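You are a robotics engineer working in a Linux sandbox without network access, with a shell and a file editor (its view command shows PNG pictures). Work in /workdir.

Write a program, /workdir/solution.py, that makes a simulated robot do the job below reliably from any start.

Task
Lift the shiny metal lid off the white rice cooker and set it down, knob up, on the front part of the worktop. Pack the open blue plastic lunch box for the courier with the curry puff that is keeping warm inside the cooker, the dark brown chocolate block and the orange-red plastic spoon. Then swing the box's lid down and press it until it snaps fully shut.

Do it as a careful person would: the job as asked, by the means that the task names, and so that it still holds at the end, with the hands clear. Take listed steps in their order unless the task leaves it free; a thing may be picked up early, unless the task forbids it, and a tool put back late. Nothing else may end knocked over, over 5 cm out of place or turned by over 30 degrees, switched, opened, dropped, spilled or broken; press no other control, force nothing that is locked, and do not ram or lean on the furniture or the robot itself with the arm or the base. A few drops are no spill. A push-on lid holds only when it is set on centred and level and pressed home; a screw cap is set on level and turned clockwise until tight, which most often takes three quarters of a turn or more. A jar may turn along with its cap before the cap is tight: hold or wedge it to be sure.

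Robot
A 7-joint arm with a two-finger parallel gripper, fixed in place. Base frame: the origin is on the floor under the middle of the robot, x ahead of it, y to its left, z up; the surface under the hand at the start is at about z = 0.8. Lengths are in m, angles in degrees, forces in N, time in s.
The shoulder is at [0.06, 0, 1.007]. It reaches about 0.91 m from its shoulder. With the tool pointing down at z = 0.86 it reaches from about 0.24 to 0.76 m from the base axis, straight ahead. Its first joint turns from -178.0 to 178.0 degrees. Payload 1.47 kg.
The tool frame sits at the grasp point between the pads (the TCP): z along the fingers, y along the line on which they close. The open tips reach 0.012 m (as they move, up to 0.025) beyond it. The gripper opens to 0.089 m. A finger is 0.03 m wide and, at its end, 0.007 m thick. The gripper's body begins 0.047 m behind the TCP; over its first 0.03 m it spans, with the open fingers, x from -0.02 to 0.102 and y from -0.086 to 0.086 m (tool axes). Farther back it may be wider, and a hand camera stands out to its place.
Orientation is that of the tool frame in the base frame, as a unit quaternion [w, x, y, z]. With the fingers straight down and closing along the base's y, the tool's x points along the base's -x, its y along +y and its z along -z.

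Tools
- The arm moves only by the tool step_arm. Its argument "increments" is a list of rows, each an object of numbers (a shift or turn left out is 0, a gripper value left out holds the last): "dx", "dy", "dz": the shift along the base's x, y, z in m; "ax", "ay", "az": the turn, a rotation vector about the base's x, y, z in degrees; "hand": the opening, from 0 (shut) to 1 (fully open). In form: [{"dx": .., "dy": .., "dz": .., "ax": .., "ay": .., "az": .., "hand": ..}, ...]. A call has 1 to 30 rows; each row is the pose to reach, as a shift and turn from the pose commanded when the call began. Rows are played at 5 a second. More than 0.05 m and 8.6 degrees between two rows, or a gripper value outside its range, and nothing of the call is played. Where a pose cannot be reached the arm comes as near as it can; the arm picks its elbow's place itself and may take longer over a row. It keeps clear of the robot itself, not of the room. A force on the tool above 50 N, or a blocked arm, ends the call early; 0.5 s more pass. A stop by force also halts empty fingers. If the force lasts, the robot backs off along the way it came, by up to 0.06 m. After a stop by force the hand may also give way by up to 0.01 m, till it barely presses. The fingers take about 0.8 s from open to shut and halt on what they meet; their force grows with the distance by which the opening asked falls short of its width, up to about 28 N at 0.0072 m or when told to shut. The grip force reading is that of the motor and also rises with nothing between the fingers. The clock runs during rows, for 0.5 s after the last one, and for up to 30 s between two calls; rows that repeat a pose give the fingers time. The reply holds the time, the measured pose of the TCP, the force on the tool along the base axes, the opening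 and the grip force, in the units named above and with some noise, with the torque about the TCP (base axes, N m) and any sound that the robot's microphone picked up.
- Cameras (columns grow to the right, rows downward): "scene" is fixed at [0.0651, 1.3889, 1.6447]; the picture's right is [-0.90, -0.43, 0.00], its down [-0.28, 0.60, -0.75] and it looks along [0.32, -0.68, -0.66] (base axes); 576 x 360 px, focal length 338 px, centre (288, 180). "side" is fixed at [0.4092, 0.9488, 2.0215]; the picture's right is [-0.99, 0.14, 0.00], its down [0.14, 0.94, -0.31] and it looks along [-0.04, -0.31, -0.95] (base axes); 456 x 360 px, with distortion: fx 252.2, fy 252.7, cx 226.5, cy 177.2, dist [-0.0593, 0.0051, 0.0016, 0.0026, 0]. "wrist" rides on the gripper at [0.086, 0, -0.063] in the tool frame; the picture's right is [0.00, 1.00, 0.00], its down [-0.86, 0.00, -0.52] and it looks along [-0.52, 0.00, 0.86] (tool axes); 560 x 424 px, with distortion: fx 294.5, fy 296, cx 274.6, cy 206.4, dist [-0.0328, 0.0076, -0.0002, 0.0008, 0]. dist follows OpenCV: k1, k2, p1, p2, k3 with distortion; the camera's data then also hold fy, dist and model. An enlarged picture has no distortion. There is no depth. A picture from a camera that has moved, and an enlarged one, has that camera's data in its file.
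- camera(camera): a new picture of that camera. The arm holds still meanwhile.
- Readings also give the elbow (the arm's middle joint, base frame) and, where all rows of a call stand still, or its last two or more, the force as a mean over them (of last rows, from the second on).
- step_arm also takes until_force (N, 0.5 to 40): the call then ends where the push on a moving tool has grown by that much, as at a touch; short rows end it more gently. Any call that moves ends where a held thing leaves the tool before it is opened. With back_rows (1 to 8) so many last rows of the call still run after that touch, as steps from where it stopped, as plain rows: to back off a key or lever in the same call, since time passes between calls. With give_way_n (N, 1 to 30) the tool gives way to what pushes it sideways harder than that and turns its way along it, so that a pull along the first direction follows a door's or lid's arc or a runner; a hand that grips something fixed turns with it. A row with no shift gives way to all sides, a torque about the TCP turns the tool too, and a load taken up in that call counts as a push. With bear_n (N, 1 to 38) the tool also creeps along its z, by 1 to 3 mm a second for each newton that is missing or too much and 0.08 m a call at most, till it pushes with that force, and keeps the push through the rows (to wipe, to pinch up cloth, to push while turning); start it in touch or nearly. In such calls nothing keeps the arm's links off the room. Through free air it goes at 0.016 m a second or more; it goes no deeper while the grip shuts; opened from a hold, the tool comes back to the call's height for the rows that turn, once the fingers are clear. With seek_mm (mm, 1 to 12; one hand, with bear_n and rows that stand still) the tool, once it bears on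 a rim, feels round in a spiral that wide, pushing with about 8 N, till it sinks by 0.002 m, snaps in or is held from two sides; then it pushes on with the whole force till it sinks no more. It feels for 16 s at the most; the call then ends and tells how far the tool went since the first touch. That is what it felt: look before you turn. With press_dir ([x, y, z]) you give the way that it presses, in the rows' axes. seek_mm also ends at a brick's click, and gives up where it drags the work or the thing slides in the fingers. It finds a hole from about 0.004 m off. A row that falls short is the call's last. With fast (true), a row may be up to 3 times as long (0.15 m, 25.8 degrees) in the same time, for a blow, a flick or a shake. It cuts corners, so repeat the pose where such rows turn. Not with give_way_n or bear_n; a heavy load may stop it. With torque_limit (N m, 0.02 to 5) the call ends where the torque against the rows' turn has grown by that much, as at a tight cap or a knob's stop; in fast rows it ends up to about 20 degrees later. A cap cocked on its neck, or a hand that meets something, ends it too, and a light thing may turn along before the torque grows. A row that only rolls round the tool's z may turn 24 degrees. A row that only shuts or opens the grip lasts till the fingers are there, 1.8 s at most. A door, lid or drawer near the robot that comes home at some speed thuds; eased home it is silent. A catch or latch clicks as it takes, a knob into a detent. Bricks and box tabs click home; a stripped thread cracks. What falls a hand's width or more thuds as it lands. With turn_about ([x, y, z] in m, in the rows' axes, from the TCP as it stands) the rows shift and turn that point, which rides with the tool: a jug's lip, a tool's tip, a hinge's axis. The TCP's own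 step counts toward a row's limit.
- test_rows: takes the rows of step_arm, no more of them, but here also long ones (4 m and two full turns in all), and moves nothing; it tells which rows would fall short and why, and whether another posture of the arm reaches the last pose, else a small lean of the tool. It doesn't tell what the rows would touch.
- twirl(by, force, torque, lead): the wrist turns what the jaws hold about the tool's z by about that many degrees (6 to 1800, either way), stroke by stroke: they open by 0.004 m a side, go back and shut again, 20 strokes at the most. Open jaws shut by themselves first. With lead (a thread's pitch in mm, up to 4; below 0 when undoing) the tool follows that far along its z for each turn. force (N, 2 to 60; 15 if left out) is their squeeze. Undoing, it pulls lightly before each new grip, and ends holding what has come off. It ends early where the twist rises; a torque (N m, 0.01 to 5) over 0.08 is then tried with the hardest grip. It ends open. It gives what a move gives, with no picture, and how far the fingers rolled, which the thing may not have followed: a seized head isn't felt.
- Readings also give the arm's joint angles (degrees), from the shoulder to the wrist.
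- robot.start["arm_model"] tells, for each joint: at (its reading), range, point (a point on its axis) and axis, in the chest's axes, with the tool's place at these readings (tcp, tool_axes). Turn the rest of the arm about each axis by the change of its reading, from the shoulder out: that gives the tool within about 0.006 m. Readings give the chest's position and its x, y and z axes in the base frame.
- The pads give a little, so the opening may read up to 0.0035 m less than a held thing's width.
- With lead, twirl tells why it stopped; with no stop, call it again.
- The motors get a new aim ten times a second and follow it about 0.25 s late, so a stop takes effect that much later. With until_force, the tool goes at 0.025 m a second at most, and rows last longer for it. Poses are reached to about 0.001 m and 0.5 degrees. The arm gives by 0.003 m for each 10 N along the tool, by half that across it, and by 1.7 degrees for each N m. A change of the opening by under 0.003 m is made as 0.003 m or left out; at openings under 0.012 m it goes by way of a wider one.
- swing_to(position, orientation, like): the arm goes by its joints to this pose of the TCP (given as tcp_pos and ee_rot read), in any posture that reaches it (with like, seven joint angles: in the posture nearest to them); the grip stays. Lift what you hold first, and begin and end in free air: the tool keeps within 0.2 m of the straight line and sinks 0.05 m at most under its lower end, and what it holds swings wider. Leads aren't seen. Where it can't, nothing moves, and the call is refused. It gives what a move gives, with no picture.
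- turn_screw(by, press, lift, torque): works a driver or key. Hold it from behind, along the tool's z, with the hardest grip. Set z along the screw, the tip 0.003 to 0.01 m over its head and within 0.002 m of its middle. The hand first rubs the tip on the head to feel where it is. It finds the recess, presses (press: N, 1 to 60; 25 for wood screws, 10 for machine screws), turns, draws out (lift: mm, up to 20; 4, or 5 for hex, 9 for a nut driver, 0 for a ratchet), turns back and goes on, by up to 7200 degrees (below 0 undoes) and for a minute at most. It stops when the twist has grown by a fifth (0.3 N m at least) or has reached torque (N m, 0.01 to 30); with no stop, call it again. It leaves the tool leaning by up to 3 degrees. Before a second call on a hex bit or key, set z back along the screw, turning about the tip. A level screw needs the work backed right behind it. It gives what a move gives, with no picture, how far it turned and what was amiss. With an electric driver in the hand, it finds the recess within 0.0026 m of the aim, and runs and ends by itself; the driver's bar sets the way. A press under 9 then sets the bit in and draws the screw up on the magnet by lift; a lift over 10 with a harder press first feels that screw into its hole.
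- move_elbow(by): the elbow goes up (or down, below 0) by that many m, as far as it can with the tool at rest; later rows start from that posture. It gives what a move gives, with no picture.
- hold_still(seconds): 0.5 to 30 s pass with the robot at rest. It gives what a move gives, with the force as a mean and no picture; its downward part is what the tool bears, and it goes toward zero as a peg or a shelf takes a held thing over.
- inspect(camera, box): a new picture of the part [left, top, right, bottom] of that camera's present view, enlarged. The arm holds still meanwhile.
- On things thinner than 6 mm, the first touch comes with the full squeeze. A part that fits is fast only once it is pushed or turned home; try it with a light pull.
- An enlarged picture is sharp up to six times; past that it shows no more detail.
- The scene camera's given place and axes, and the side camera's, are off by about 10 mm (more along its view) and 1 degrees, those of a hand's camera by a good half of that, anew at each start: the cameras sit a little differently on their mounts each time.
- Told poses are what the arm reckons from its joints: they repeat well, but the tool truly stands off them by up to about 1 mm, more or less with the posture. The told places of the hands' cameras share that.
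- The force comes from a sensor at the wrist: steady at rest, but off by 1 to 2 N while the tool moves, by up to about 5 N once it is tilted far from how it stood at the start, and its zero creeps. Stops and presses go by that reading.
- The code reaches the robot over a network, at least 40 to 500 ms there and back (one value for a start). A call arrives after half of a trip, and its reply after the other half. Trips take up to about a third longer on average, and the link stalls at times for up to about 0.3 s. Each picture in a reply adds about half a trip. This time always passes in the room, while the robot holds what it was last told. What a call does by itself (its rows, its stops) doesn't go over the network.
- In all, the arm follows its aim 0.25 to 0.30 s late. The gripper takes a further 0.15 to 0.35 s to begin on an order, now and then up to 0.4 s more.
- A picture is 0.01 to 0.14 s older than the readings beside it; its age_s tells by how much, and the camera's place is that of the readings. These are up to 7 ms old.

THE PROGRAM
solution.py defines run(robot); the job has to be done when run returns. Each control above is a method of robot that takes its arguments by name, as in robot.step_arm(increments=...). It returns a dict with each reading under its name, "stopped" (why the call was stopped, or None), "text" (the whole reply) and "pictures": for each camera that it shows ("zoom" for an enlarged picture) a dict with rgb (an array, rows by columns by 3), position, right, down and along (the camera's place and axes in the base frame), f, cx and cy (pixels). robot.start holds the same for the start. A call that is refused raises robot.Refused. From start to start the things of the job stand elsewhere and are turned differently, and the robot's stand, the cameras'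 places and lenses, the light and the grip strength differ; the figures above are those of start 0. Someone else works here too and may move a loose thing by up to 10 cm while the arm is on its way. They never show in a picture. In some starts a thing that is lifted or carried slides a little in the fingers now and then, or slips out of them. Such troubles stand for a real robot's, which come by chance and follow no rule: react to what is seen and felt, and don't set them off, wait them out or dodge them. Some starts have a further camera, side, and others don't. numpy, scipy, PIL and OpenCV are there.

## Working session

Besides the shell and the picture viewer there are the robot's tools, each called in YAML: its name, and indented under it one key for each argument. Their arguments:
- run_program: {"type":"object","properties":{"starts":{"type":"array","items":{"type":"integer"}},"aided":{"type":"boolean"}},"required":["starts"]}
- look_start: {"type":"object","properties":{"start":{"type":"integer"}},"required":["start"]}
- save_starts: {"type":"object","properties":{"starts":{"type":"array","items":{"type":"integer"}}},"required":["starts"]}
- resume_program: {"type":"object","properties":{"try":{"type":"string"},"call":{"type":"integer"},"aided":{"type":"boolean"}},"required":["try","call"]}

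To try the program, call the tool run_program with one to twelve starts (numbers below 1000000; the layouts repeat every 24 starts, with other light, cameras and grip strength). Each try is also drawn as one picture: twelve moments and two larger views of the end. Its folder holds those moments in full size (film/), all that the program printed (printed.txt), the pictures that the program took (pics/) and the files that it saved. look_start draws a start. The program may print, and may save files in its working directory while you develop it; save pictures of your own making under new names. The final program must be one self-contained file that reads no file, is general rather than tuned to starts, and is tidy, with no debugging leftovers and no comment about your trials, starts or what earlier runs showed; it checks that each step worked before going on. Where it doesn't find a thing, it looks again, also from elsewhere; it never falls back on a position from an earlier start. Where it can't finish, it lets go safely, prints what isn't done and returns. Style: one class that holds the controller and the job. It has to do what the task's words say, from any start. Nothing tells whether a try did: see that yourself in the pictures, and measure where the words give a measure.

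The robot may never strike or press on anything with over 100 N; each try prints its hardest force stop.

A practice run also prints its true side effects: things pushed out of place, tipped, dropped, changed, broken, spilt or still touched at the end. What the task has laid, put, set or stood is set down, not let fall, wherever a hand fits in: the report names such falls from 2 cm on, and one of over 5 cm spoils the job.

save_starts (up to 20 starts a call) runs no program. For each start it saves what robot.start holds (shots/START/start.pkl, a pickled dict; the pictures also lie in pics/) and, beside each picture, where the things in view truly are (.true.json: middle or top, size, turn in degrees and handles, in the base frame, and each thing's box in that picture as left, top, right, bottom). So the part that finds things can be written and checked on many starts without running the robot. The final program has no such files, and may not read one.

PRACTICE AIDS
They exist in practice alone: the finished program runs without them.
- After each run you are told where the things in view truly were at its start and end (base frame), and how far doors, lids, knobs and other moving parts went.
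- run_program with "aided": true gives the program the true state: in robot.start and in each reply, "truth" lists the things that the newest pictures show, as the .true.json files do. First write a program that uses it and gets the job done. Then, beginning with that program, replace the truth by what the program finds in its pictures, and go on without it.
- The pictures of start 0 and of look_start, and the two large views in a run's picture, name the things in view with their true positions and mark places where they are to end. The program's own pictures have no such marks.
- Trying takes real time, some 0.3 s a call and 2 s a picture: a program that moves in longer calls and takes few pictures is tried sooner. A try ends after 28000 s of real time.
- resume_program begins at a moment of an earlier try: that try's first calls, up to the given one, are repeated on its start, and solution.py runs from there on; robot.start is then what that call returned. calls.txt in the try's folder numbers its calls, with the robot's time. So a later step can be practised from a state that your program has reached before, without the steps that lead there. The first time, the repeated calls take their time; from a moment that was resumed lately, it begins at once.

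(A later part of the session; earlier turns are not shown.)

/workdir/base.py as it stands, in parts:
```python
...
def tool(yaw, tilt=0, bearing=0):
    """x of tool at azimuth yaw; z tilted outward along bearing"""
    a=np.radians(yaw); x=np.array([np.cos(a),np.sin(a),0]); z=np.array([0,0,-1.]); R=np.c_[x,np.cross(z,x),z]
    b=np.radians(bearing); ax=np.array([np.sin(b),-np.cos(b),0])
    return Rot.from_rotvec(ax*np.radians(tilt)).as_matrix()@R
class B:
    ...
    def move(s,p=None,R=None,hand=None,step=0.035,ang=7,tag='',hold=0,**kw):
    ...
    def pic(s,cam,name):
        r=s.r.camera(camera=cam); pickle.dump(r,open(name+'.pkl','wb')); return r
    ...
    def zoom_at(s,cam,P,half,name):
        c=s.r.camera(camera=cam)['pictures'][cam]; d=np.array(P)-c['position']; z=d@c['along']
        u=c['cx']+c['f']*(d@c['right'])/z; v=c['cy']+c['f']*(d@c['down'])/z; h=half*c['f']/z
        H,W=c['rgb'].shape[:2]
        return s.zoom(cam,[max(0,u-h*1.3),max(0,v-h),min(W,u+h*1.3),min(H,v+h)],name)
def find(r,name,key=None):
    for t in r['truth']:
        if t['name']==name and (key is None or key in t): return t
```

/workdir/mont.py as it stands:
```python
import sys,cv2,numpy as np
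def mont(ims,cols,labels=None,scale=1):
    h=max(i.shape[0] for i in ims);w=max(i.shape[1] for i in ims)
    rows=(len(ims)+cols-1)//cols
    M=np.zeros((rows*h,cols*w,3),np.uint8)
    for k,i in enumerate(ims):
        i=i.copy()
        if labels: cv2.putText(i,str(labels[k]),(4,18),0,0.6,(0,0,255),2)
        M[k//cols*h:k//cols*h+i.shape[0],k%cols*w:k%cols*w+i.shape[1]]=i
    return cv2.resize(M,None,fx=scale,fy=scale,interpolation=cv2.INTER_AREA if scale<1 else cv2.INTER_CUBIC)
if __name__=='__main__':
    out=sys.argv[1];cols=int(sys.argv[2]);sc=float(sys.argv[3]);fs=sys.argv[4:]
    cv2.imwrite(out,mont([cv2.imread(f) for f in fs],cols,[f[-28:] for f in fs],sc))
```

resume_program:
  try: "004_start0"
  call: 20
  aided: true

```text
start 0: the program ran to its end; ended at 51 s after 18 calls; force stops 0; side effects: curry puff is still touched; picture: runs/008_start0/film.png
truly, at the start (base frame, m): rice cooker lid middle [0.69, 0.295, 0.982], turned -135.0 degrees; worktop top [0.4, 0.63, 0.8], turned 180.0 degrees; lunch box top [0.315, 0.314, 0.804], turned -126.0 degrees; chocolate block middle [0.273, 0.489, 0.81], turned -83.0 degrees; soup spoon middle [0.311, 0.701, 0.803], turned -48.0 degrees; lunch box lid middle [0.405, 0.248, 0.91], turned to 105.0 degrees (shut 0.0, open 105.0); lunch box middle [0.315, 0.314, 0.821], turned -126.0 degrees; cook lever middle [0.598, 0.387, 0.871], turned to -0.0 degrees (shut 0.0, open 16.0); canister lid middle [0.735, 0.49, 1.045], turned 180.0 degrees; mixer whisk middle [0.547, 0.05, 1.078], turned to -0.0 degrees (shut 0.0, open 360.0); rice cooker pot middle [0.69, 0.295, 0.899], turned -135.0 degrees; rice cooker middle [0.687, 0.298, 0.875], turned -135.0 degrees
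truly, at the end (base frame, m): rice cooker lid middle [0.45, 0.531, 0.828], turned -118.0 degrees; worktop top [0.4, 0.63, 0.8], turned 180.0 degrees; curry puff middle [0.663, 0.29, 1.01], turned -180.0 degrees; lunch box top [0.315, 0.314, 0.804], turned -126.0 degrees; chocolate block middle [0.273, 0.489, 0.81], turned -83.0 degrees; soup spoon middle [0.311, 0.701, 0.803], turned -48.0 degrees; lunch box lid middle [0.405, 0.248, 0.91], turned to 105.0 degrees (shut 0.0, open 105.0); rice cooker pot middle [0.69, 0.295, 0.899], turned -135.0 degrees; rice cooker middle [0.687, 0.298, 0.875], turned -135.0 degrees; garlic powder jar middle [0.83, 0.253, 1.097], turned -117.0 degrees; coriander seed jar middle [0.83, 0.305, 1.122], turned -113.0 degrees; cook lever middle [0.598, 0.387, 0.871], turned to -0.0 degrees (shut 0.0, open 16.0); cumin jar middle [0.83, 0.36, 1.11], turned -118.0 degrees; baking soda jar middle [0.835, 0.197, 1.085], turned -125.0 degrees; canister lid middle [0.735, 0.49, 1.045], turned 180.0 degrees; oregano jar middle [0.83, 0.415, 1.105], turned -112.0 degrees
truly, parts that move: lunch box lid turns from 0 (shut) to 105 (open) degrees: 105 at the start, 105 to 105 on the way, 105 at the end; cook lever turns from 0 (shut) to 16 (open) degrees: -0 at the start, -0 to -0 on the way, -0 at the end; mixer whisk turns from 0 (shut) to 360 (open) degrees: -0 at the start, -0 to -0 on the way, -0 at the end
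pped': None} ['mean force: [-0.16, -0.15, 0.29]', "joints allow a turn about the tool's z of: [170.0, -220.0]"] []
w0.046 {'clock': 44.7, 'tcp_pos': [0.6876, 0.2867, 0.8734], 'ee_rot': [0.002, 0.996, 0.002, 0.088], 'force': [-0.2, -0.2, 0.4], 'ft_torque': [0.03, -0.01, 0.01], 'grip_width': 0.0464, 'grasp_force': 0.0, 'joint angles': [39.7, 43.8, -20.4, 74.5, 11.5, 54.9, 19.6], 'stopped': None} ['mean force: [-0.15, -0.17, 0.3]', "joints allow a turn about the tool's z of: [170.0, -220.0]"] []
w0.043 {'clock': 45.9, 'tcp_pos': [0.6876, 0.2867, 0.8734], 'ee_rot': [0.002, 0.996, 0.002, 0.088], 'force': [-0.2, -0.2, 0.4], 'ft_torque': [0.02, -0.02, 0.01], 'grip_width': 0.0432, 'grasp_force': 0.0, 'joint angles': [39.7, 43.8, -20.4, 74.5, 11.5, 54.9, 19.6], 'stopped': None} ['mean force: [-0.16, -0.21, 0.34]', "joints allow a turn about the tool's z of: [170.0, -220.0]"] []
w0.040 {'clock': 47.1, 'tcp_pos': [0.6876, 0.2868, 0.8735], 'ee_rot': [0.002, 0.996, 0.002, 0.089], 'force': [-0.2, -0.2, 0.6], 'ft_torque': [0.03, -0.02, 0.01], 'grip_width': 0.0403, 'grasp_force': 4.1, 'joint angles': [39.7, 43.8, -20.4, 74.5, 11.5, 54.9, 19.6], 'stopped': None} ['mean force: [-0.19, -0.25, 0.44]', "joints allow a turn about the tool's z of: [170.0, -220.0]"] []
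 {'clock': 48.5, 'tcp_pos': [0.6853, 0.2869, 0.9008], 'ee_rot': [0.002, 0.996, 0.002, 0.089], 'force': [-0.2, -0.1, -0.3], 'ft_torque': [0.02, -0.02, 0.01], 'grip_width': 0.0403, 'grasp_force': 3.7, 'joint angles': [39.8, 41.8, -20.7, 73.2, 10.8, 58.1, 20.0], 'stopped': None} ['mean force: [-0.37, -0.11, 0.01]', "joints allow a turn about the tool's z of: [170.0, -210.0]"] []
 {'clock': 49.6, 'tcp_pos': [0.6704, 0.2901, 0.9605], 'ee_rot': [0.002, 0.996, 0.002, 0.089], 'force': [0.0, 0.0, 0.2], 'ft_torque': [0.01, 0.03, 0.01], 'grip_width': 0.0403, 'grasp_force': 3.8, 'joint angles': [41.0, 36.7, -21.3, 71.5, 8.9, 64.6, 21.4], 'stopped': None} ["joints allow a turn about the tool's z of: [170.0, -210.0]"] []
 {'clock': 51.3, 'tcp_pos': [0.6597, 0.2895, 1.0306], 'ee_rot': [0.002, 0.996, 0.002, 0.089], 'force': [-0.2, 0.0, -0.3], 'ft_torque': [0.0, -0.03, 0.01], 'grip_width': 0.0403, 'grasp_force': 3.6, 'joint angles': [40.5, 34.3, -21.2, 63.7, 7.8, 74.7, 22.1], 'stopped': None} ['mean force: [-0.38, 0.04, -0.09]', "joints allow a turn about the tool's z of: [160.0, -210.0]"] []
{'name': 'curry puff', 'centre': [0.663, 0.29, 1.01], 'size': [0.076, 0.042, 0.022], 'yaw': -180.0, 'tilt': 0, 'foot_top_z': [0.999, 1.021]}
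```

```bash
cd /workdir; R=$(ls -d runs/* | tail -1); sed -e "s/'ee_rot[^]]*],//; s/'joint angles[^]]*],//" $R/printed.txt | cut -c1-300; python3 mont.py v/a.png 2 1 $(ls $R/pics/*wrist.png | tail -4)
```

```text
 {'clock': 25.8, 'tcp_pos': [0.5502, 0.2996, 1.0998],  'force': [0.1, -0.5, 0.0], 'ft_torque': [0.07, 0.01, 0.01], 'grip_width': 0.0713, 'grasp_force': 0.1,  'stopped': None} ["joints allow a turn about the tool's z of: [340.0, -20.0]"] []
 {'clock': 29.0, 'tcp_pos': [0.55, 0.2999, 1.1],  'force': [0.0, -0.2, 0.2], 'ft_torque': [0.03, 0.0, 0.0], 'grip_width': 0.0713, 'grasp_force': 0.1,  'stopped': None} ["joints allow a turn about the tool's z of: [250.0, -110.0]"] []
 {'clock': 32.6, 'tcp_pos': [0.55, 0.3001, 1.0998],  'force': [-0.2, -0.1, 0.0], 'ft_torque': [0.01, -0.03, 0.0], 'grip_width': 0.0551, 'grasp_force': 0.1,  'stopped': None} ["joints allow a turn about the tool's z of: [150.0, -210.0]"] []
 {'clock': 34.8, 'tcp_pos': [0.6593, 0.2902, 1.0313],  'force': [-0.1, -0.1, 0.2], 'ft_torque': [0.01, -0.01, 0.01], 'grip_width': 0.0551, 'grasp_force': 0.1,  'stopped': None} ["joints allow a turn about the tool's z of: [160.0, -210.0]"] []
 {'clock': 36.8, 'tcp_pos': [0.67, 0.2895, 0.9605],  'force': [-0.2, -0.1, 0.2], 'ft_torque': [0.01, -0.02, 0.01], 'grip_width': 0.0551, 'grasp_force': 0.1,  'stopped': None} ["joints allow a turn about the tool's z of: [170.0, -210.0]"] []
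 {'clock': 39.8, 'tcp_pos': [0.685, 0.2862, 0.8999],  'force': [-0.2, -0.1, 0.2], 'ft_torque': [0.01, -0.02, 0.01], 'grip_width': 0.0551, 'grasp_force': 0.1,  'stopped': None} ["joints allow a turn about the tool's z of: [170.0, -210.0]"] []
DOWN {'clock': 41.8, 'tcp_pos': [0.687, 0.2877, 0.8732],  'force': [-0.2, -0.1, 0.3], 'ft_torque': [0.02, -0.03, 0.01], 'grip_width': 0.0551, 'grasp_force': 0.1,  'stopped': None} ["joints allow a turn about the tool's z of: [170.0, -220.0]"] []
w0.049 {'clock': 43.5, 'tcp_pos': [0.6876, 0.2867, 0.8734],  'force': [-0.2, -0.2, 0.3], 'ft_torque': [0.03, -0.02, 0.01], 'grip_width': 0.0493, 'grasp_force': 0.0,  'stopped': None} ['mean force: [-0.16, -0.15, 0.29]', "joints allow a turn about the tool's z of: [170.0, -220.0]"] []
w0.046 {'clock': 44.7, 'tcp_pos': [0.6876, 0.2867, 0.8734],  'force': [-0.2, -0.2, 0.4], 'ft_torque': [0.03, -0.01, 0.01], 'grip_width': 0.0464, 'grasp_force': 0.0,  'stopped': None} ['mean force: [-0.15, -0.17, 0.3]', "joints allow a turn about the tool's z of: [170.0, -220.0]"] []
w0.043 {'clock': 45.9, 'tcp_pos': [0.6876, 0.2867, 0.8734],  'force': [-0.2, -0.2, 0.4], 'ft_torque': [0.02, -0.02, 0.01], 'grip_width': 0.0432, 'grasp_force': 0.0,  'stopped': None} ['mean force: [-0.16, -0.21, 0.34]', "joints allow a turn about the tool's z of: [170.0, -220.0]"] []
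w0.040 {'clock': 47.1, 'tcp_pos': [0.6876, 0.2868, 0.8735],  'force': [-0.2, -0.2, 0.6], 'ft_torque': [0.03, -0.02, 0.01], 'grip_width': 0.0403, 'grasp_force': 4.1,  'stopped': None} ['mean force: [-0.19, -0.25, 0.44]', "joints allow a turn about the tool's z of: [170.0, -220.0]"] []
 {'clock': 48.5, 'tcp_pos': [0.6853, 0.2869, 0.9008],  'force': [-0.2, -0.1, -0.3], 'ft_torque': [0.02, -0.02, 0.01], 'grip_width': 0.0403, 'grasp_force': 3.7,  'stopped': None} ['mean force: [-0.37, -0.11, 0.01]', "joints allow a turn about the tool's z of: [170.0, -210.0]"] []
 {'clock': 49.6, 'tcp_pos': [0.6704, 0.2901, 0.9605],  'force': [0.0, 0.0, 0.2], 'ft_torque': [0.01, 0.03, 0.01], 'grip_width': 0.0403, 'grasp_force': 3.8,  'stopped': None} ["joints allow a turn about the tool's z of: [170.0, -210.0]"] []
 {'clock': 51.3, 'tcp_pos': [0.6597, 0.2895, 1.0306],  'force': [-0.2, 0.0, -0.3], 'ft_torque': [0.0, -0.03, 0.01], 'grip_width': 0.0403, 'grasp_force': 3.6,  'stopped': None} ['mean force: [-0.38, 0.04, -0.09]', "joints allow a turn about the tool's z of: [160.0, -210.0]"] []
{'name': 'curry puff', 'centre': [0.663, 0.29, 1.01], 'size': [0.076, 0.042, 0.022], 'yaw': -180.0, 'tilt': 0, 'foot_top_z': [0.999, 1.021]}
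```

View /workdir/v/a.png

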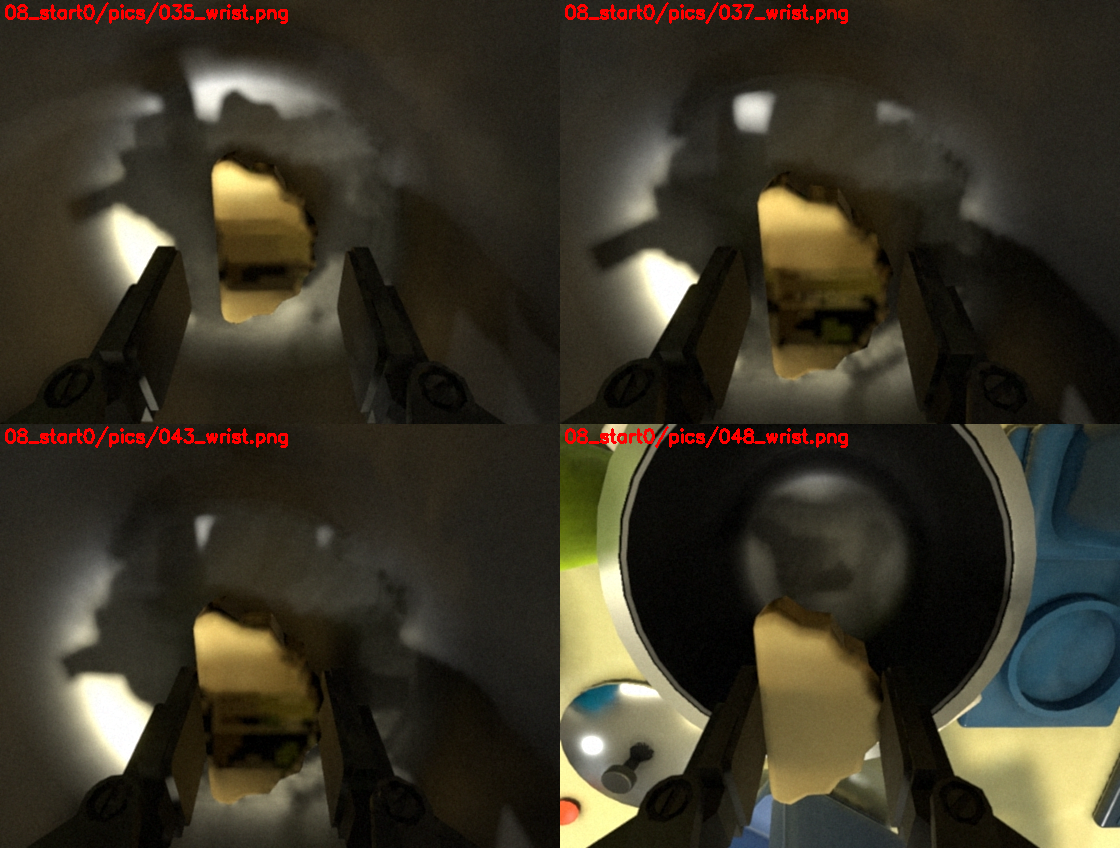

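```bash
cd /workdir; tail -12 runs/008_start0/calls.txt; cat > solution.py <<'E'
exec(open('/workdir/base.py').read())
def run(robot):
    b=B(robot)
    for w in (.037,.034,.031,0):
        r=b.move(hand=w/.089,hold=2,tag='w%.3f'%w)
    b.pic('wrist','w2')
    b.move(hand=.6,hold=2)
    r=b.pic('wrist','w3'); print(find(r,'curry puff'))
E
```

```text
27 39.9 s camera
28 41.8 s step_arm
29 41.9 s camera
30 43.5 s step_arm
31 44.7 s step_arm
32 45.9 s step_arm
33 47.1 s step_arm
34 47.2 s camera
35 48.5 s step_arm
36 49.6 s step_arm
37 51.3 s step_arm
38 51.4 s camera
```

resume_program:
  try: "008_start0"
  call: 33
  aided: true

```text
start 0: the program ran to its end; ended at 56 s after 7 calls; force stops 0; side effects: curry puff broken; picture: runs/009_start0/film.png
truly, at the start (base frame, m): rice cooker lid middle [0.69, 0.295, 0.982], turned -135.0 degrees; worktop top [0.4, 0.63, 0.8], turned 180.0 degrees; lunch box top [0.315, 0.314, 0.804], turned -126.0 degrees; chocolate block middle [0.273, 0.489, 0.81], turned -83.0 degrees; soup spoon middle [0.311, 0.701, 0.803], turned -48.0 degrees; lunch box lid middle [0.405, 0.248, 0.91], turned to 105.0 degrees (shut 0.0, open 105.0); lunch box middle [0.315, 0.314, 0.821], turned -126.0 degrees; cook lever middle [0.598, 0.387, 0.871], turned to -0.0 degrees (shut 0.0, open 16.0); canister lid middle [0.735, 0.49, 1.045], turned 180.0 degrees; mixer whisk middle [0.547, 0.05, 1.078], turned to -0.0 degrees (shut 0.0, open 360.0); rice cooker pot middle [0.69, 0.295, 0.899], turned -135.0 degrees; rice cooker middle [0.687, 0.298, 0.875], turned -135.0 degrees
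truly, at the end (base frame, m): rice cooker lid middle [0.45, 0.531, 0.828], turned -118.0 degrees; worktop top [0.4, 0.63, 0.8], turned 180.0 degrees; curry puff middle [0.69, 0.287, 0.853], turned -180.0 degrees; lunch box top [0.315, 0.314, 0.804], turned -126.0 degrees; chocolate block middle [0.273, 0.489, 0.81], turned -83.0 degrees; soup spoon middle [0.311, 0.701, 0.803], turned -48.0 degrees; lunch box lid middle [0.405, 0.248, 0.91], turned to 105.0 degrees (shut 0.0, open 105.0); rice cooker pot middle [0.69, 0.295, 0.899], turned -135.0 degrees; rice cooker middle [0.687, 0.298, 0.875], turned -135.0 degrees; rice cooker cord middle [0.686, 0.179, 0.812]; cook lever middle [0.598, 0.387, 0.871], turned to -0.0 degrees (shut 0.0, open 16.0); green canister middle [0.735, 0.49, 0.92], turned 180.0 degrees; soy powder tub middle [0.86, 0.45, 0.889], turned -120.0 degrees; stand mixer middle [0.65, 0.05, 0.924], turned -90.0 degrees; rice cooker plug middle [0.898, 0.17, 0.931], turned -90.0 degrees; garlic powder jar middle [0.83, 0.253, 1.097], turned -117.0 degrees
truly, parts that move: lunch box lid turns from 0 (shut) to 105 (open) degrees: 105 at the start, 105 to 105 on the way, 105 at the end; cook lever turns from 0 (shut) to 16 (open) degrees: -0 at the start, -0 to -0 on the way, -0 at the end; mixer whisk turns from 0 (shut) to 360 (open) degrees: -0 at the start, -0 to -0 on the way, -0 at the end
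w0.037 {'clock': 48.8, 'tcp_pos': [0.6874, 0.2867, 0.8737], 'ee_rot': [0.002, 0.996, 0.002, 0.089], 'force': [-0.2, -0.3, 0.6], 'ft_torque': [0.03, -0.02, 0.01], 'grip_width': 0.0397, 'grasp_force': 8.0, 'joint angles': [39.7, 43.8, -20.4, 74.5, 11.5, 54.9, 19.6], 'stopped': None} ['mean force: [-0.17, -0.23, 0.53]', "joints allow a turn about the tool's z of: [170.0, -220.0]"] []
w0.034 {'clock': 50.7, 'tcp_pos': [0.6873, 0.2867, 0.8739], 'ee_rot': [0.002, 0.996, 0.002, 0.089], 'force': [0.0, -0.2, 0.6], 'ft_torque': [0.03, 0.0, 0.01], 'grip_width': 0.038, 'grasp_force': 14.7, 'joint angles': [39.7, 43.7, -20.5, 74.5, 11.5, 54.9, 19.6], 'stopped': None} ['mean force: [-0.13, -0.22, 0.56]', "joints allow a turn about the tool's z of: [170.0, -220.0]"] []
w0.031 {'clock': 52.5, 'tcp_pos': [0.6874, 0.2867, 0.874], 'ee_rot': [0.002, 0.996, 0.002, 0.089], 'force': [-0.5, -0.4, 2.7], 'ft_torque': [0.04, 0.0, 0.01], 'grip_width': 0.036, 'grasp_force': 16.6, 'joint angles': [39.7, 43.7, -20.4, 74.5, 11.5, 54.9, 19.6], 'stopped': None} ['mean force: [-0.23, -0.28, 1.5]', "joints allow a turn about the tool's z of: [170.0, -220.0]"] []
w0.000 {'clock': 53.7, 'tcp_pos': [0.6873, 0.2867, 0.8742], 'ee_rot': [0.002, 0.996, 0.002, 0.089], 'force': [-0.1, -0.2, 3.0], 'ft_torque': [0.01, 0.0, 0.01], 'grip_width': 0.0319, 'grasp_force': 23.9, 'joint angles': [39.7, 43.7, -20.5, 74.5, 11.5, 54.9, 19.6], 'stopped': None} ['mean force: [-0.08, -0.27, 2.95]', "joints allow a turn about the tool's z of: [170.0, -220.0]"] []
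 {'clock': 55.4, 'tcp_pos': [0.6874, 0.2869, 0.8734], 'ee_rot': [0.002, 0.996, 0.002, 0.089], 'force': [0.0, -0.1, 0.2], 'ft_torque': [0.02, 0.0, 0.01], 'grip_width': 0.0536, 'grasp_force': 0.1, 'joint angles': [39.7, 43.7, -20.4, 74.6, 11.5, 54.8, 19.6], 'stopped': None} ['mean force: [-0.01, -0.11, 0.65]', "joints allow a turn about the tool's z of: [170.0, -220.0]"] []
{'name': 'curry puff', 'centre': [0.69, 0.287, 0.853], 'size': [0.076, 0.042, 0.022], 'yaw': -180.0, 'tilt': 0, 'foot_top_z': [0.842, 0.864]}
```

```bash
cd /workdir; R=$(ls -d runs/* | tail -1); sed -e "s/'ee_rot[^]]*],//; s/'joint angles[^]]*],//" $R/printed.txt | cut -c1-300
```

```text
w0.037 {'clock': 48.8, 'tcp_pos': [0.6874, 0.2867, 0.8737],  'force': [-0.2, -0.3, 0.6], 'ft_torque': [0.03, -0.02, 0.01], 'grip_width': 0.0397, 'grasp_force': 8.0,  'stopped': None} ['mean force: [-0.17, -0.23, 0.53]', "joints allow a turn about the tool's z of: [170.0, -220.0]"] []
w0.034 {'clock': 50.7, 'tcp_pos': [0.6873, 0.2867, 0.8739],  'force': [0.0, -0.2, 0.6], 'ft_torque': [0.03, 0.0, 0.01], 'grip_width': 0.038, 'grasp_force': 14.7,  'stopped': None} ['mean force: [-0.13, -0.22, 0.56]', "joints allow a turn about the tool's z of: [170.0, -220.0]"] []
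w0.031 {'clock': 52.5, 'tcp_pos': [0.6874, 0.2867, 0.874],  'force': [-0.5, -0.4, 2.7], 'ft_torque': [0.04, 0.0, 0.01], 'grip_width': 0.036, 'grasp_force': 16.6,  'stopped': None} ['mean force: [-0.23, -0.28, 1.5]', "joints allow a turn about the tool's z of: [170.0, -220.0]"] []
w0.000 {'clock': 53.7, 'tcp_pos': [0.6873, 0.2867, 0.8742],  'force': [-0.1, -0.2, 3.0], 'ft_torque': [0.01, 0.0, 0.01], 'grip_width': 0.0319, 'grasp_force': 23.9,  'stopped': None} ['mean force: [-0.08, -0.27, 2.95]', "joints allow a turn about the tool's z of: [170.0, -220.0]"] []
 {'clock': 55.4, 'tcp_pos': [0.6874, 0.2869, 0.8734],  'force': [0.0, -0.1, 0.2], 'ft_torque': [0.02, 0.0, 0.01], 'grip_width': 0.0536, 'grasp_force': 0.1,  'stopped': None} ['mean force: [-0.01, -0.11, 0.65]', "joints allow a turn about the tool's z of: [170.0, -220.0]"] []
{'name': 'curry puff', 'centre': [0.69, 0.287, 0.853], 'size': [0.076, 0.042, 0.022], 'yaw': -180.0, 'tilt': 0, 'foot_top_z': [0.842, 0.864]}
```

```bash
cd /workdir; cat > solution.py <<'E'
exec(open('/workdir/base.py').read())
def run(robot):
    b=B(robot)
    a=np.radians(-126); ex=np.array([np.cos(a),np.sin(a),0]); ey=np.array([-np.sin(a),np.cos(a),0]); O=np.array([.315,.314,0])
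    W=lambda x,y,z:O+x*ex+y*ey+[0,0,z]
    b.move(hand=.037/.089,hold=2,tag='8N')
    b.move([.55,.3,1.08])
    b.move(W(.04,0,1.05),tool(54))
    b.move(W(.04,.005,.86))
    b.move(W(.04,.005,.825),step=.004,until_force=1.5,tag='PUT')
    b.move(hand=.056/.089,hold=2)
    b.pic('wrist','p1')
    b.move(W(.04,0,1.05))
    # chocolate
    b.move([.273,.489,1.0],tool(97),hand=.6)
    b.pic('wrist','c0')
    b.move([.273,.489,.86]); b.move([.273,.489,.828],step=.004,until_force=3)
    for w in (.035,.032,.029): b.move(hand=w/.089,hold=2,tag='choc')
    b.move(hand=0,hold=2,tag='choc')
    b.pic('wrist','c1')
    b.move([.273,.489,.93],hold=2); b.move(W(-.05,.005,.93),tool(54)); b.move(W(-.05,.005,.85))
    b.move(W(-.05,.005,.82),step=.004,until_force=2,tag='PUT')
    b.move(hand=.045/.089,hold=2)
    b.move(W(-.05,0,1.0))
    # spoon
    S=np.array([.311,.701,0])
    R=tool(132,12,70)
    b.move(S+[0,-.05,.96],R,hand=.4)
    b.pic('wrist','s0')
    b.move(S+[0,0,.86]); b.move(S+[0,0,.81],step=.004,until_force=3,tag='table')
    b.move(b.p+[0,0,.003]);b.move(hand=0,hold=2,tag='spoon')
    b.pic('wrist','s1')
    b.move(S+[0,0,.9],hold=2)
    r=b.pic('wrist','s2'); print(find(r,'soup spoon'))
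    R=Rot.from_euler('z',-78,degrees=True).as_matrix()@R
    b.move([.3,.5,.93],R); b.move(W(0,-.04,.93)); b.move(W(0,-.04,.85))
    b.move(W(0,-.04,.82),step=.004,until_force=2,tag='PUT')
    b.move(hand=.02/.089,hold=2)
    b.move(W(0,-.02,1.05)); b.move(R=tool(144),hand=0)
    b.pic('wrist','b0')
    b.move(W(0,.155,1.03)); b.move(W(0,.155,.975))
    for th in (105,95,85,75,60,45,30,15,5):
        t=np.radians(th); s,h=.115,.024+.007*np.sin(t)
        b.move(W(0,.071-s*np.cos(t)+h*np.sin(t),.844+s*np.sin(t)+h*np.cos(t)+.0245),step=.01,hold=1,tag='th%d'%th)
        r=b.pic('wrist','t%d'%th); print(find(r,'lunch box lid'),find(r,'lunch box','centre'))
    b.move(b.p+[0,0,.01]);b.move(W(0,-.058,b.p[2]))
    for F in (3,5,5,5,5,5):
        b.move(b.p+[0,0,-.03],step=.003,until_force=F,tag='PRESS')
        r=b.pic('wrist','pp'); print(find(r,'lunch box lid'))
    b.move(W(0,-.058,1.0))
    b.zoom_at('scene',W(0,0,.85),.12,'end')
E
```

```text
(no output)
```

resume_program:
  try: "008_start0"
  call: 38
  aided: true

```text
start 0: the program ran to its end; ended at 143 s after 77 calls; force stops 0; side effects: none; picture: runs/010_start0/film.png
truly, at the start (base frame, m): rice cooker lid middle [0.69, 0.295, 0.982], turned -135.0 degrees; worktop top [0.4, 0.63, 0.8], turned 180.0 degrees; lunch box top [0.315, 0.314, 0.804], turned -126.0 degrees; chocolate block middle [0.273, 0.489, 0.81], turned -83.0 degrees; soup spoon middle [0.311, 0.701, 0.803], turned -48.0 degrees; lunch box lid middle [0.405, 0.248, 0.91], turned to 105.0 degrees (shut 0.0, open 105.0); lunch box middle [0.315, 0.314, 0.821], turned -126.0 degrees; cook lever middle [0.598, 0.387, 0.871], turned to -0.0 degrees (shut 0.0, open 16.0); canister lid middle [0.735, 0.49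, 1.045], turned 180.0 degrees; mixer whisk middle [0.547, 0.05, 1.078], turned to -0.0 degrees (shut 0.0, open 360.0); rice cooker pot middle [0.69, 0.295, 0.899], turned -135.0 degrees; rice cooker middle [0.687, 0.298, 0.875], turned -135.0 degrees
truly, at the end (base frame, m): rice cooker lid middle [0.45, 0.531, 0.828], turned -118.0 degrees; worktop top [0.4, 0.63, 0.8], turned 180.0 degrees; curry puff middle [0.292, 0.278, 0.815], turned -133.0 degrees; lunch box top [0.312, 0.318, 0.804], turned -127.0 degrees; chocolate block middle [0.345, 0.356, 0.814], turned -127.0 degrees; soup spoon middle [0.311, 0.701, 0.803], turned -48.0 degrees; lunch box lid middle [0.309, 0.32, 0.867], turned to -0.0 degrees (shut 0.0, open 105.0); lunch box middle [0.312, 0.318, 0.821], turned -127.0 degrees; cook lever middle [0.598, 0.387, 0.871], turned to -0.0 degrees (shut 0.0, open 16.0); mixer whisk middle [0.547, 0.05, 1.078], turned to -0.0 degrees (shut 0.0, open 360.0); rice cooker pot middle [0.69, 0.295, 0.899], turned -135.0 degrees; rice cooker middle [0.687, 0.298, 0.875], turned -135.0 degrees
truly, parts that move: lunch box lid turns from 0 (shut) to 105 (open) degrees: 105 at the start, -0 to 105 on the way, -0 at the end; cook lever turns from 0 (shut) to 16 (open) degrees: -0 at the start, -0 to -0 on the way, -0 at the end; mixer whisk turns from 0 (shut) to 360 (open) degrees: -0 at the start, -0 to -0 on the way, -0 at the end; pot cupboard right door turns from 0 (shut) to 92 (open) degrees: 0 at the start, 0 to 0 on the way, 0 at the end; pot cupboard left door turns from 0 (shut) to 92 (open) degrees: 0 at the start, 0 to 0 on the way, 0 at the end; mixer head turns from 0 (shut) to 52 (open) degrees: 52 at the start, 52 to 52 on the way, 52 at the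 end
along as the tool got"} ["joints allow a turn about the tool's z of: [260.0, -130.0]", "stopped in row 4: the force on the tool changed by as much as was asked; the commanded pose now lies on the row's line, as far along as the tool got"] []
{'name': 'lunch box lid', 'centre': [0.309, 0.319, 0.867], 'handles': [[0.254, 0.361, 0.851]], 'moves': 'turns', 'axis': [0.6, 0.8, 0.0], 'pivot': [0.368, 0.275, 0.845], 'now': -0.0, 'shut_open': [0.0, 105.0]}
PRESS {'clock': 139.5, 'tcp_pos': [0.2689, 0.348, 0.8994], 'ee_rot': [-0.001, 0.308, 0.951, 0.0], 'force': [-0.1, 0.1, 0.4], 'ft_torque': [0.01, -0.02, 0.0], 'grip_width': 0.0, 'grasp_force': 22.9, 'joint angles': [90.8, -8.2, -31.3, 136.4, -5.3, 50.7, -81.0], 'stopped': "stopped in row 3: the force on the tool changed by as much as was asked; the commanded pose now lies on the row's line, as far along as the tool got"} ["joints allow a turn about the tool's z of: [260.0, -130.0]", "stopped in row 3: the force on the tool changed by as much as was asked; the commanded pose now lies on the row's line, as far along as the tool got"] []
{'name': 'lunch box lid', 'centre': [0.309, 0.32, 0.867], 'handles': [[0.254, 0.361, 0.851]], 'moves': 'turns', 'axis': [0.6, 0.8, 0.0], 'pivot': [0.368, 0.276, 0.845], 'now': -0.0, 'shut_open': [0.0, 105.0]}
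PRESS {'clock': 140.8, 'tcp_pos': [0.2689, 0.348, 0.8994], 'ee_rot': [-0.001, 0.308, 0.951, 0.0], 'force': [-0.6, -0.3, 0.9], 'ft_torque': [0.01, -0.05, 0.0], 'grip_width': 0.0, 'grasp_force': 21.6, 'joint angles': [90.7, -8.2, -31.2, 136.4, -5.3, 50.7, -81.0], 'stopped': "stopped in row 2: the force on the tool changed by as much as was asked; the commanded pose now lies on the row's line, as far along as the tool got"} ["joints allow a turn about the tool's z of: [260.0, -130.0]", "stopped in row 2: the force on the tool changed by as much as was asked; the commanded pose now lies on the row's line, as far along as the tool got"] []
{'name': 'lunch box lid', 'centre': [0.309, 0.32, 0.867], 'handles': [[0.254, 0.361, 0.851]], 'moves': 'turns', 'axis': [0.6, 0.8, 0.0], 'pivot': [0.368, 0.276, 0.845], 'now': -0.0, 'shut_open': [0.0, 105.0]}
 {'clock': 142.3, 'tcp_pos': [0.2674, 0.3478, 0.9998], 'ee_rot': [-0.001, 0.308, 0.951, 0.001], 'force': [-0.2, 0.0, -0.2], 'ft_torque': [0.02, -0.01, 0.01], 'grip_width': 0.0, 'grasp_force': 22.5, 'joint angles': [89.1, -15.4, -27.2, 125.7, -7.4, 68.2, -78.6], 'stopped': None} ["joints allow a turn about the tool's z of: [260.0, -140.0]"] []
```

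```bash
cd /workdir; R=$(ls -d runs/* | tail -1); sed -e "s/'ee_rot[^]]*],//; s/'joint angles[^]]*],//; s/'ft_torque[^]]*],//; s/\"joints allow[^\"]*\"//; s/'stopped': \"[^\"]*\"/STOP/; s/the force on the tool changed[^\"]*//; s/'handles.*'now'/now/;s/'size[^]]*],//" $R/printed.txt | cut -c1-250
```

```text
8N {'clock': 53.0, 'tcp_pos': [0.6598, 0.2896, 1.0303],  'force': [-0.2, 0.0, -0.3],  'grip_width': 0.0397, 'grasp_force': 8.0,  'stopped': None} ['mean force: [-0.15, 0.0, -0.27]', ] []
 {'clock': 54.6, 'tcp_pos': [0.5495, 0.3005, 1.0799],  'force': [-0.1, 0.0, 0.0],  'grip_width': 0.0397, 'grasp_force': 8.2,  'stopped': None} [] []
 {'clock': 56.8, 'tcp_pos': [0.2914, 0.2815, 1.0492],  'force': [-0.2, 0.0, 0.0],  'grip_width': 0.0397, 'grasp_force': 8.1,  'stopped': None} [] []
 {'clock': 58.6, 'tcp_pos': [0.2964, 0.2787, 0.8595],  'force': [0.4, 0.2, -0.2],  'grip_width': 0.0397, 'grasp_force': 8.5,  'stopped': None} [] []
PUT {'clock': 60.2, 'tcp_pos': [0.2955, 0.279, 0.8473],  'force': [-0.2, -0.1, -0.2],  'grip_width': 0.0397, 'grasp_force': 7.9,  STOP} [, "stopped in row 5: "] []
 {'clock': 61.8, 'tcp_pos': [0.2955, 0.279, 0.8474],  'force': [-0.2, -0.1, 0.4],  'grip_width': 0.0563, 'grasp_force': 0.1,  'stopped': None} ['mean force: [-0.16, -0.1, 0.24]', ] []
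 {'clock': 63.8, 'tcp_pos': [0.2917, 0.2816, 1.0507],  'force': [-0.2, 0.1, 0.1],  'grip_width': 0.056, 'grasp_force': 0.1,  'stopped': None} [] []
 {'clock': 65.9, 'tcp_pos': [0.2733, 0.4894, 1.0003],  'force': [-0.2, 0.0, 0.0],  'grip_width': 0.0531, 'grasp_force': 0.1,  'stopped': None} [] []
 {'clock': 67.5, 'tcp_pos': [0.2737, 0.4892, 0.8605],  'force': [0.0, -0.1, 0.4],  'grip_width': 0.0531, 'grasp_force': 0.0,  'stopped': None} [] []
 {'clock': 69.9, 'tcp_pos': [0.2734, 0.4895, 0.8285],  'force': [0.0, 0.1, 0.4],  'grip_width': 0.0531, 'grasp_force': 0.0,  'stopped': None} [] []
choc {'clock': 71.7, 'tcp_pos': [0.2734, 0.4895, 0.8286],  'force': [0.0, 0.0, 0.4],  'grip_width': 0.0351, 'grasp_force': 0.0,  'stopped': None} ['mean force: [-0.03, 0.05, 0.44]', ] []
choc {'clock': 72.9, 'tcp_pos': [0.2734, 0.4895, 0.8286],  'force': [0.1, 0.1, 0.4],  'grip_width': 0.0325, 'grasp_force': 0.0,  'stopped': None} ['mean force: [0.02, 0.08, 0.45]', ] []
choc {'clock': 74.1, 'tcp_pos': [0.2734, 0.4895, 0.8288],  'force': [0.0, 0.1, 0.7],  'grip_width': 0.0307, 'grasp_force': 5.3,  'stopped': None} ['mean force: [0.01, 0.03, 0.6]', ] []
choc {'clock': 75.7, 'tcp_pos': [0.2734, 0.4895, 0.829],  'force': [0.0, -0.1, 0.6],  'grip_width': 0.0275, 'grasp_force': 23.8,  'stopped': None} ['mean force: [0.01, 0.02, 0.64]', ] []
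 {'clock': 77.5, 'tcp_pos': [0.2731, 0.4891, 0.9311],  'force': [0.0, -0.2, -0.2],  'grip_width': 0.0275, 'grasp_force': 23.4,  'stopped': None} ['mean force: [-0.11, -0.38, 0.28]', ] []
 {'clock': 79.7, 'tcp_pos': [0.3486, 0.3518, 0.9302],  'force': [0.2, 0.2, 0.2],  'grip_width': 0.0275, 'grasp_force': 23.3,  'stopped': None} [] []
 {'clock': 80.9, 'tcp_pos': [0.349, 0.3513, 0.8507],  'force': [0.0, -0.3, -0.2],  'grip_width': 0.0275, 'grasp_force': 23.7,  'stopped': None} [] []
PUT {'clock': 82.8, 'tcp_pos': [0.3486, 0.3518, 0.8329],  'force': [0.2, -0.2, 0.8],  'grip_width': 0.0275, 'grasp_force': 23.4,  STOP} [, "stopped in row 7: "] []
 {'clock': 84.5, 'tcp_pos': [0.3486, 0.3518, 0.8329],  'force': [0.2, 0.0, 0.3],  'grip_width': 0.0444, 'grasp_force': 0.1,  'stopped': None} ['mean force: [0.1, -0.09, 0.32]', ] []
 {'clock': 86.0, 'tcp_pos': [0.344, 0.3543, 0.9999],  'force': [-0.1, -0.1, 0.1],  'grip_width': 0.0444, 'grasp_force': 0.2,  'stopped': None} [] []
 {'clock': 89.2, 'tcp_pos': [0.3108, 0.6509, 0.9598],  'force': [0.1, 0.0, -0.1],  'grip_width': 0.0357, 'grasp_force': 0.1,  'stopped': None} [] []
 {'clock': 90.9, 'tcp_pos': [0.3115, 0.7002, 0.8599],  'force': [-0.2, -0.1, 0.1],  'grip_width': 0.0357, 'grasp_force': 0.1,  'stopped': None} [] []
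table {'clock': 93.4, 'tcp_pos': [0.3106, 0.7007, 0.8302],  'force': [-0.2, -0.5, 0.8],  'grip_width': 0.0357, 'grasp_force': 0.2,  STOP} [, "stopped in row 10: "] []
 {'clock': 94.2, 'tcp_pos': [0.3107, 0.7006, 0.8333],  'force': [-0.1, -0.4, 0.2],  'grip_width': 0.0357, 'grasp_force': 0.1,  'stopped': None} [] []
spoon {'clock': 96.1, 'tcp_pos': [0.3108, 0.7006, 0.8332],  'force': [0.0, -0.2, 0.3],  'grip_width': 0.0, 'grasp_force': 22.7,  'stopped': None} ['mean force: [-0.02, -0.2, 0.24]', ] []
 {'clock': 97.6, 'tcp_pos': [0.3112, 0.7008, 0.9002],  'force': [-0.2, -0.2, 0.2],  'grip_width': 0.0, 'grasp_force': 22.7,  'stopped': None} ['mean force: [-0.37, -0.36, 0.45]', ] []
{'name': 'soup spoon', 'centre': [0.311, 0.701, 0.803],  'yaw': -48.0, 'tilt': 0, 'foot_top_z': [0.8, 0.807]}
 {'clock': 100.7, 'tcp_pos': [0.3, 0.4995, 0.9297],  'force': [0.0, 0.2, 0.0],  'grip_width': 0.0, 'grasp_force': 23.0,  'stopped': None} [] []
 {'clock': 102.3, 'tcp_pos': [0.2828, 0.3371, 0.9297],  'force': [0.1, -0.5, 0.5],  'grip_width': 0.0, 'grasp_force': 22.9,  'stopped': None} [] []
 {'clock': 103.6, 'tcp_pos': [0.2829, 0.3375, 0.8495],  'force': [0.0, 0.0, 0.3],  'grip_width': 0.0, 'grasp_force': 23.0,  'stopped': None} [] []
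PUT {'clock': 105.6, 'tcp_pos': [0.2825, 0.3376, 0.8303],  'force': [0.0, 0.2, 1.4],  'grip_width': 0.0, 'grasp_force': 23.0,  STOP} [, "stopped in row 7: "] []
 {'clock': 107.4, 'tcp_pos': [0.2831, 0.3377, 0.8315],  'force': [1.1, -0.5, 3.0],  'grip_width': 0.02, 'grasp_force': 0.1,  'stopped': None} ['mean force: [0.86, -0.42, 2.62]', ] []
 {'clock': 109.4, 'tcp_pos': [0.2995, 0.3256, 1.0499],  'force': [-0.2, 0.0, 0.0],  'grip_width': 0.02, 'grasp_force': 0.0,  'stopped': None} [] []
 {'clock': 112.6, 'tcp_pos': [0.2993, 0.3261, 1.0499],  'force': [-0.2, 0.0, 0.1],  'grip_width': 0.0, 'grasp_force': 23.0,  'stopped': None} [] []
 {'clock': 114.7, 'tcp_pos': [0.4409, 0.2223, 1.0303],  'force': [-0.1, -0.1, 0.4],  'grip_width': 0.0, 'grasp_force': 22.5,  'stopped': None} [] []
 {'clock': 115.8, 'tcp_pos': [0.4406, 0.2223, 0.9748],  'force': [0.0, -0.1, 0.3],  'grip_width': 0.0, 'grasp_force': 22.4,  'stopped': None} [] []
th105 {'clock': 117.2, 'tcp_pos': [0.4212, 0.2372, 0.9716],  'force': [0.3, -0.1, 0.4],  'grip_width': 0.0, 'grasp_force': 22.4,  'stopped': None} [] []
{'name': 'lunch box lid', 'centre': [0.395, 0.255, 0.914], now: 98.3, 'shut_open': [0.0, 105.0]} {'name': 'lunch box', 'centre': [0.311, 0.317, 0.822],  'yaw': -127.0, 'tilt': 0, 'foot_top_z': [0.8, 0.843]}
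th95 {'clock': 118.8, 'tcp_pos': [0.4066, 0.2478, 0.9804],  'force': [0.2, -0.2, 0.2],  'grip_width': 0.0, 'grasp_force': 22.1,  'stopped': None} [] []
{'name': 'lunch box lid', 'centre': [0.387, 0.261, 0.918], now: 90.4, 'shut_open': [0.0, 105.0]} {'name': 'lunch box', 'centre': [0.311, 0.317, 0.822],  'yaw': -127.0, 'tilt': 0, 'foot_top_z': [0.8, 0.843]}
th85 {'clock': 120.3, 'tcp_pos': [0.3897, 0.2597, 0.9857],  'force': [0.1, -0.2, 0.3],  'grip_width': 0.0, 'grasp_force': 22.6,  'stopped': None} [] []
{'name': 'lunch box lid', 'centre': [0.376, 0.269, 0.921], now: 80.1, 'shut_open': [0.0, 105.0]} {'name': 'lunch box', 'centre': [0.311, 0.317, 0.822],  'yaw': -127.0, 'tilt': 0, 'foot_top_z': [0.8, 0.843]}
th75 {'clock': 121.9, 'tcp_pos': [0.3729, 0.272, 0.9878],  'force': [-0.1, -0.1, 0.2],  'grip_width': 0.0, 'grasp_force': 22.9,  'stopped': None} [] []
{'name': 'lunch box lid', 'centre': [0.349, 0.289, 0.918], now: 55.3, 'shut_open': [0.0, 105.0]} {'name': 'lunch box', 'centre': [0.311, 0.317, 0.821],  'yaw': -127.0, 'tilt': 0, 'foot_top_z': [0.8, 0.843]}
th60 {'clock': 123.6, 'tcp_pos': [0.3477, 0.2909, 0.9827],  'force': [0.0, -0.3, 0.1],  'grip_width': 0.0, 'grasp_force': 22.9,  'stopped': None} [] []
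{'name': 'lunch box lid', 'centre': [0.31, 0.318, 0.87], now: 2.6, 'shut_open': [0.0, 105.0]} {'name': 'lunch box', 'centre': [0.311, 0.317, 0.821],  'yaw': -127.0, 'tilt': 0, 'foot_top_z': [0.8, 0.843]}
th45 {'clock': 125.4, 'tcp_pos': [0.3237, 0.3077, 0.9698],  'force': [-0.1, -0.1, 0.3],  'grip_width': 0.0, 'grasp_force': 22.7,  'stopped': None} [] []
{'name': 'lunch box lid', 'centre': [0.31, 0.318, 0.87], now: 2.6, 'shut_open': [0.0, 105.0]} {'name': 'lunch box', 'centre': [0.311, 0.317, 0.821],  'yaw': -127.0, 'tilt': 0, 'foot_top_z': [0.8, 0.843]}
th30 {'clock': 127.1, 'tcp_pos': [0.3035, 0.3228, 0.9498],  'force': [0.0, -0.1, 0.4],  'grip_width': 0.0, 'grasp_force': 22.7,  'stopped': None} [] []
{'name': 'lunch box lid', 'centre': [0.31, 0.318, 0.87], now: 2.6, 'shut_open': [0.0, 105.0]} {'name': 'lunch box', 'centre': [0.311, 0.317, 0.821],  'yaw': -127.0, 'tilt': 0, 'foot_top_z': [0.8, 0.843]}
th15 {'clock': 128.9, 'tcp_pos': [0.2888, 0.3331, 0.9228],  'force': [0.0, -0.1, 0.4],  'grip_width': 0.0, 'grasp_force': 22.6,  'stopped': None} [] []
{'name': 'lunch box lid', 'centre': [0.31, 0.318, 0.87], now: 2.6, 'shut_open': [0.0, 105.0]} {'name': 'lunch box', 'centre': [0.311, 0.317, 0.821],  'yaw': -127.0, 'tilt': 0, 'foot_top_z': [0.8, 0.843]}
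th5 {'clock': 130.4, 'tcp_pos': [0.2826, 0.3383, 0.9039],  'force': [1.5, -0.2, 3.0],  'grip_width': 0.0, 'grasp_force': 22.5,  'stopped': None} [] []
{'name': 'lunch box lid', 'centre': [0.31, 0.318, 0.87], now: 2.2, 'shut_open': [0.0, 105.0]} {'name': 'lunch box', 'centre': [0.311, 0.317, 0.822],  'yaw': -127.0, 'tilt': 0, 'foot_top_z': [0.8, 0.843]}
 {'clock': 131.5, 'tcp_pos': [0.2826, 0.3381, 0.9133],  'force': [0.0, 0.1, 0.4],  'grip_width': 0.0, 'grasp_force': 22.5,  'stopped': None} [] []
 {'clock': 132.3, 'tcp_pos': [0.2687, 0.3481, 0.9132],  'force': [-0.1, -0.1, 0.4],  'grip_width': 0.0, 'grasp_force': 22.8,  'stopped': None} [] []
PRESS {'clock': 134.0, 'tcp_pos': [0.2687, 0.3484, 0.905],  'force': [-0.1, 0.1, 1.5],  'grip_width': 0.0, 'grasp_force': 22.3,  STOP} [, "stopped in row 5: "] []
{'name': 'lunch box lid', 'centre': [0.31, 0.318, 0.87], now: 2.4, 'shut_open': [0.0, 105.0]}
PRESS {'clock': 135.4, 'tcp_pos': [0.2686, 0.348, 0.9043],  'force': [-0.4, -1.6, 3.1],  'grip_width': 0.0, 'grasp_force': 21.9,  STOP} [, "stopped in row 3: "] []
{'name': 'lunch box lid', 'centre': [0.31, 0.318, 0.87], now: 2.2, 'shut_open': [0.0, 105.0]}
PRESS {'clock': 136.8, 'tcp_pos': [0.2681, 0.3483, 0.9024],  'force': [-0.1, 0.0, 0.4],  'grip_width': 0.0, 'grasp_force': 23.0,  STOP} [, 'heard: click', "stopped in row 3: "] []
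{'name': 'lunch box lid', 'centre': [0.309, 0.319, 0.867], now: -0.0, 'shut_open': [0.0, 105.0]}
PRESS {'clock': 138.3, 'tcp_pos': [0.2689, 0.3478, 0.8994],  'force': [-0.5, -0.3, 0.9],  'grip_width': 0.0, 'grasp_force': 21.9,  STOP} [, "stopped in row 4: "] []
{'name': 'lunch box lid', 'centre': [0.309, 0.319, 0.867], now: -0.0, 'shut_open': [0.0, 105.0]}
PRESS {'clock': 139.5, 'tcp_pos': [0.2689, 0.348, 0.8994],  'force': [-0.1, 0.1, 0.4],  'grip_width': 0.0, 'grasp_force': 22.9,  STOP} [, "stopped in row 3: "] []
{'name': 'lunch box lid', 'centre': [0.309, 0.32, 0.867], now: -0.0, 'shut_open': [0.0, 105.0]}
PRESS {'clock': 140.8, 'tcp_pos': [0.2689, 0.348, 0.8994],  'force': [-0.6, -0.3, 0.9],  'grip_width': 0.0, 'grasp_force': 21.6,  STOP} [, "stopped in row 2: "] []
{'name': 'lunch box lid', 'centre': [0.309, 0.32, 0.867], now: -0.0, 'shut_open': [0.0, 105.0]}
 {'clock': 142.3, 'tcp_pos': [0.2674, 0.3478, 0.9998],  'force': [-0.2, 0.0, -0.2],  'grip_width': 0.0, 'grasp_force': 22.5,  'stopped': None} [] []
```

```bash
cd /workdir; cat > pk.py <<'E'
import sys,pickle,cv2
from mont import mont
d=sys.argv[1];names=sys.argv[3:]
ims=[list(pickle.load(open(f'{d}/{n}.pkl','rb'))['pictures'].values())[0]['rgb'][...,::-1] for n in names]
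cv2.imwrite('v/a.png',mont(ims,int(sys.argv[2]),names))
E
python3 pk.py runs/010_start0 3 p1 c0 c1 s0 s1 b0 t75 pp end
```

```text
(no output)
```

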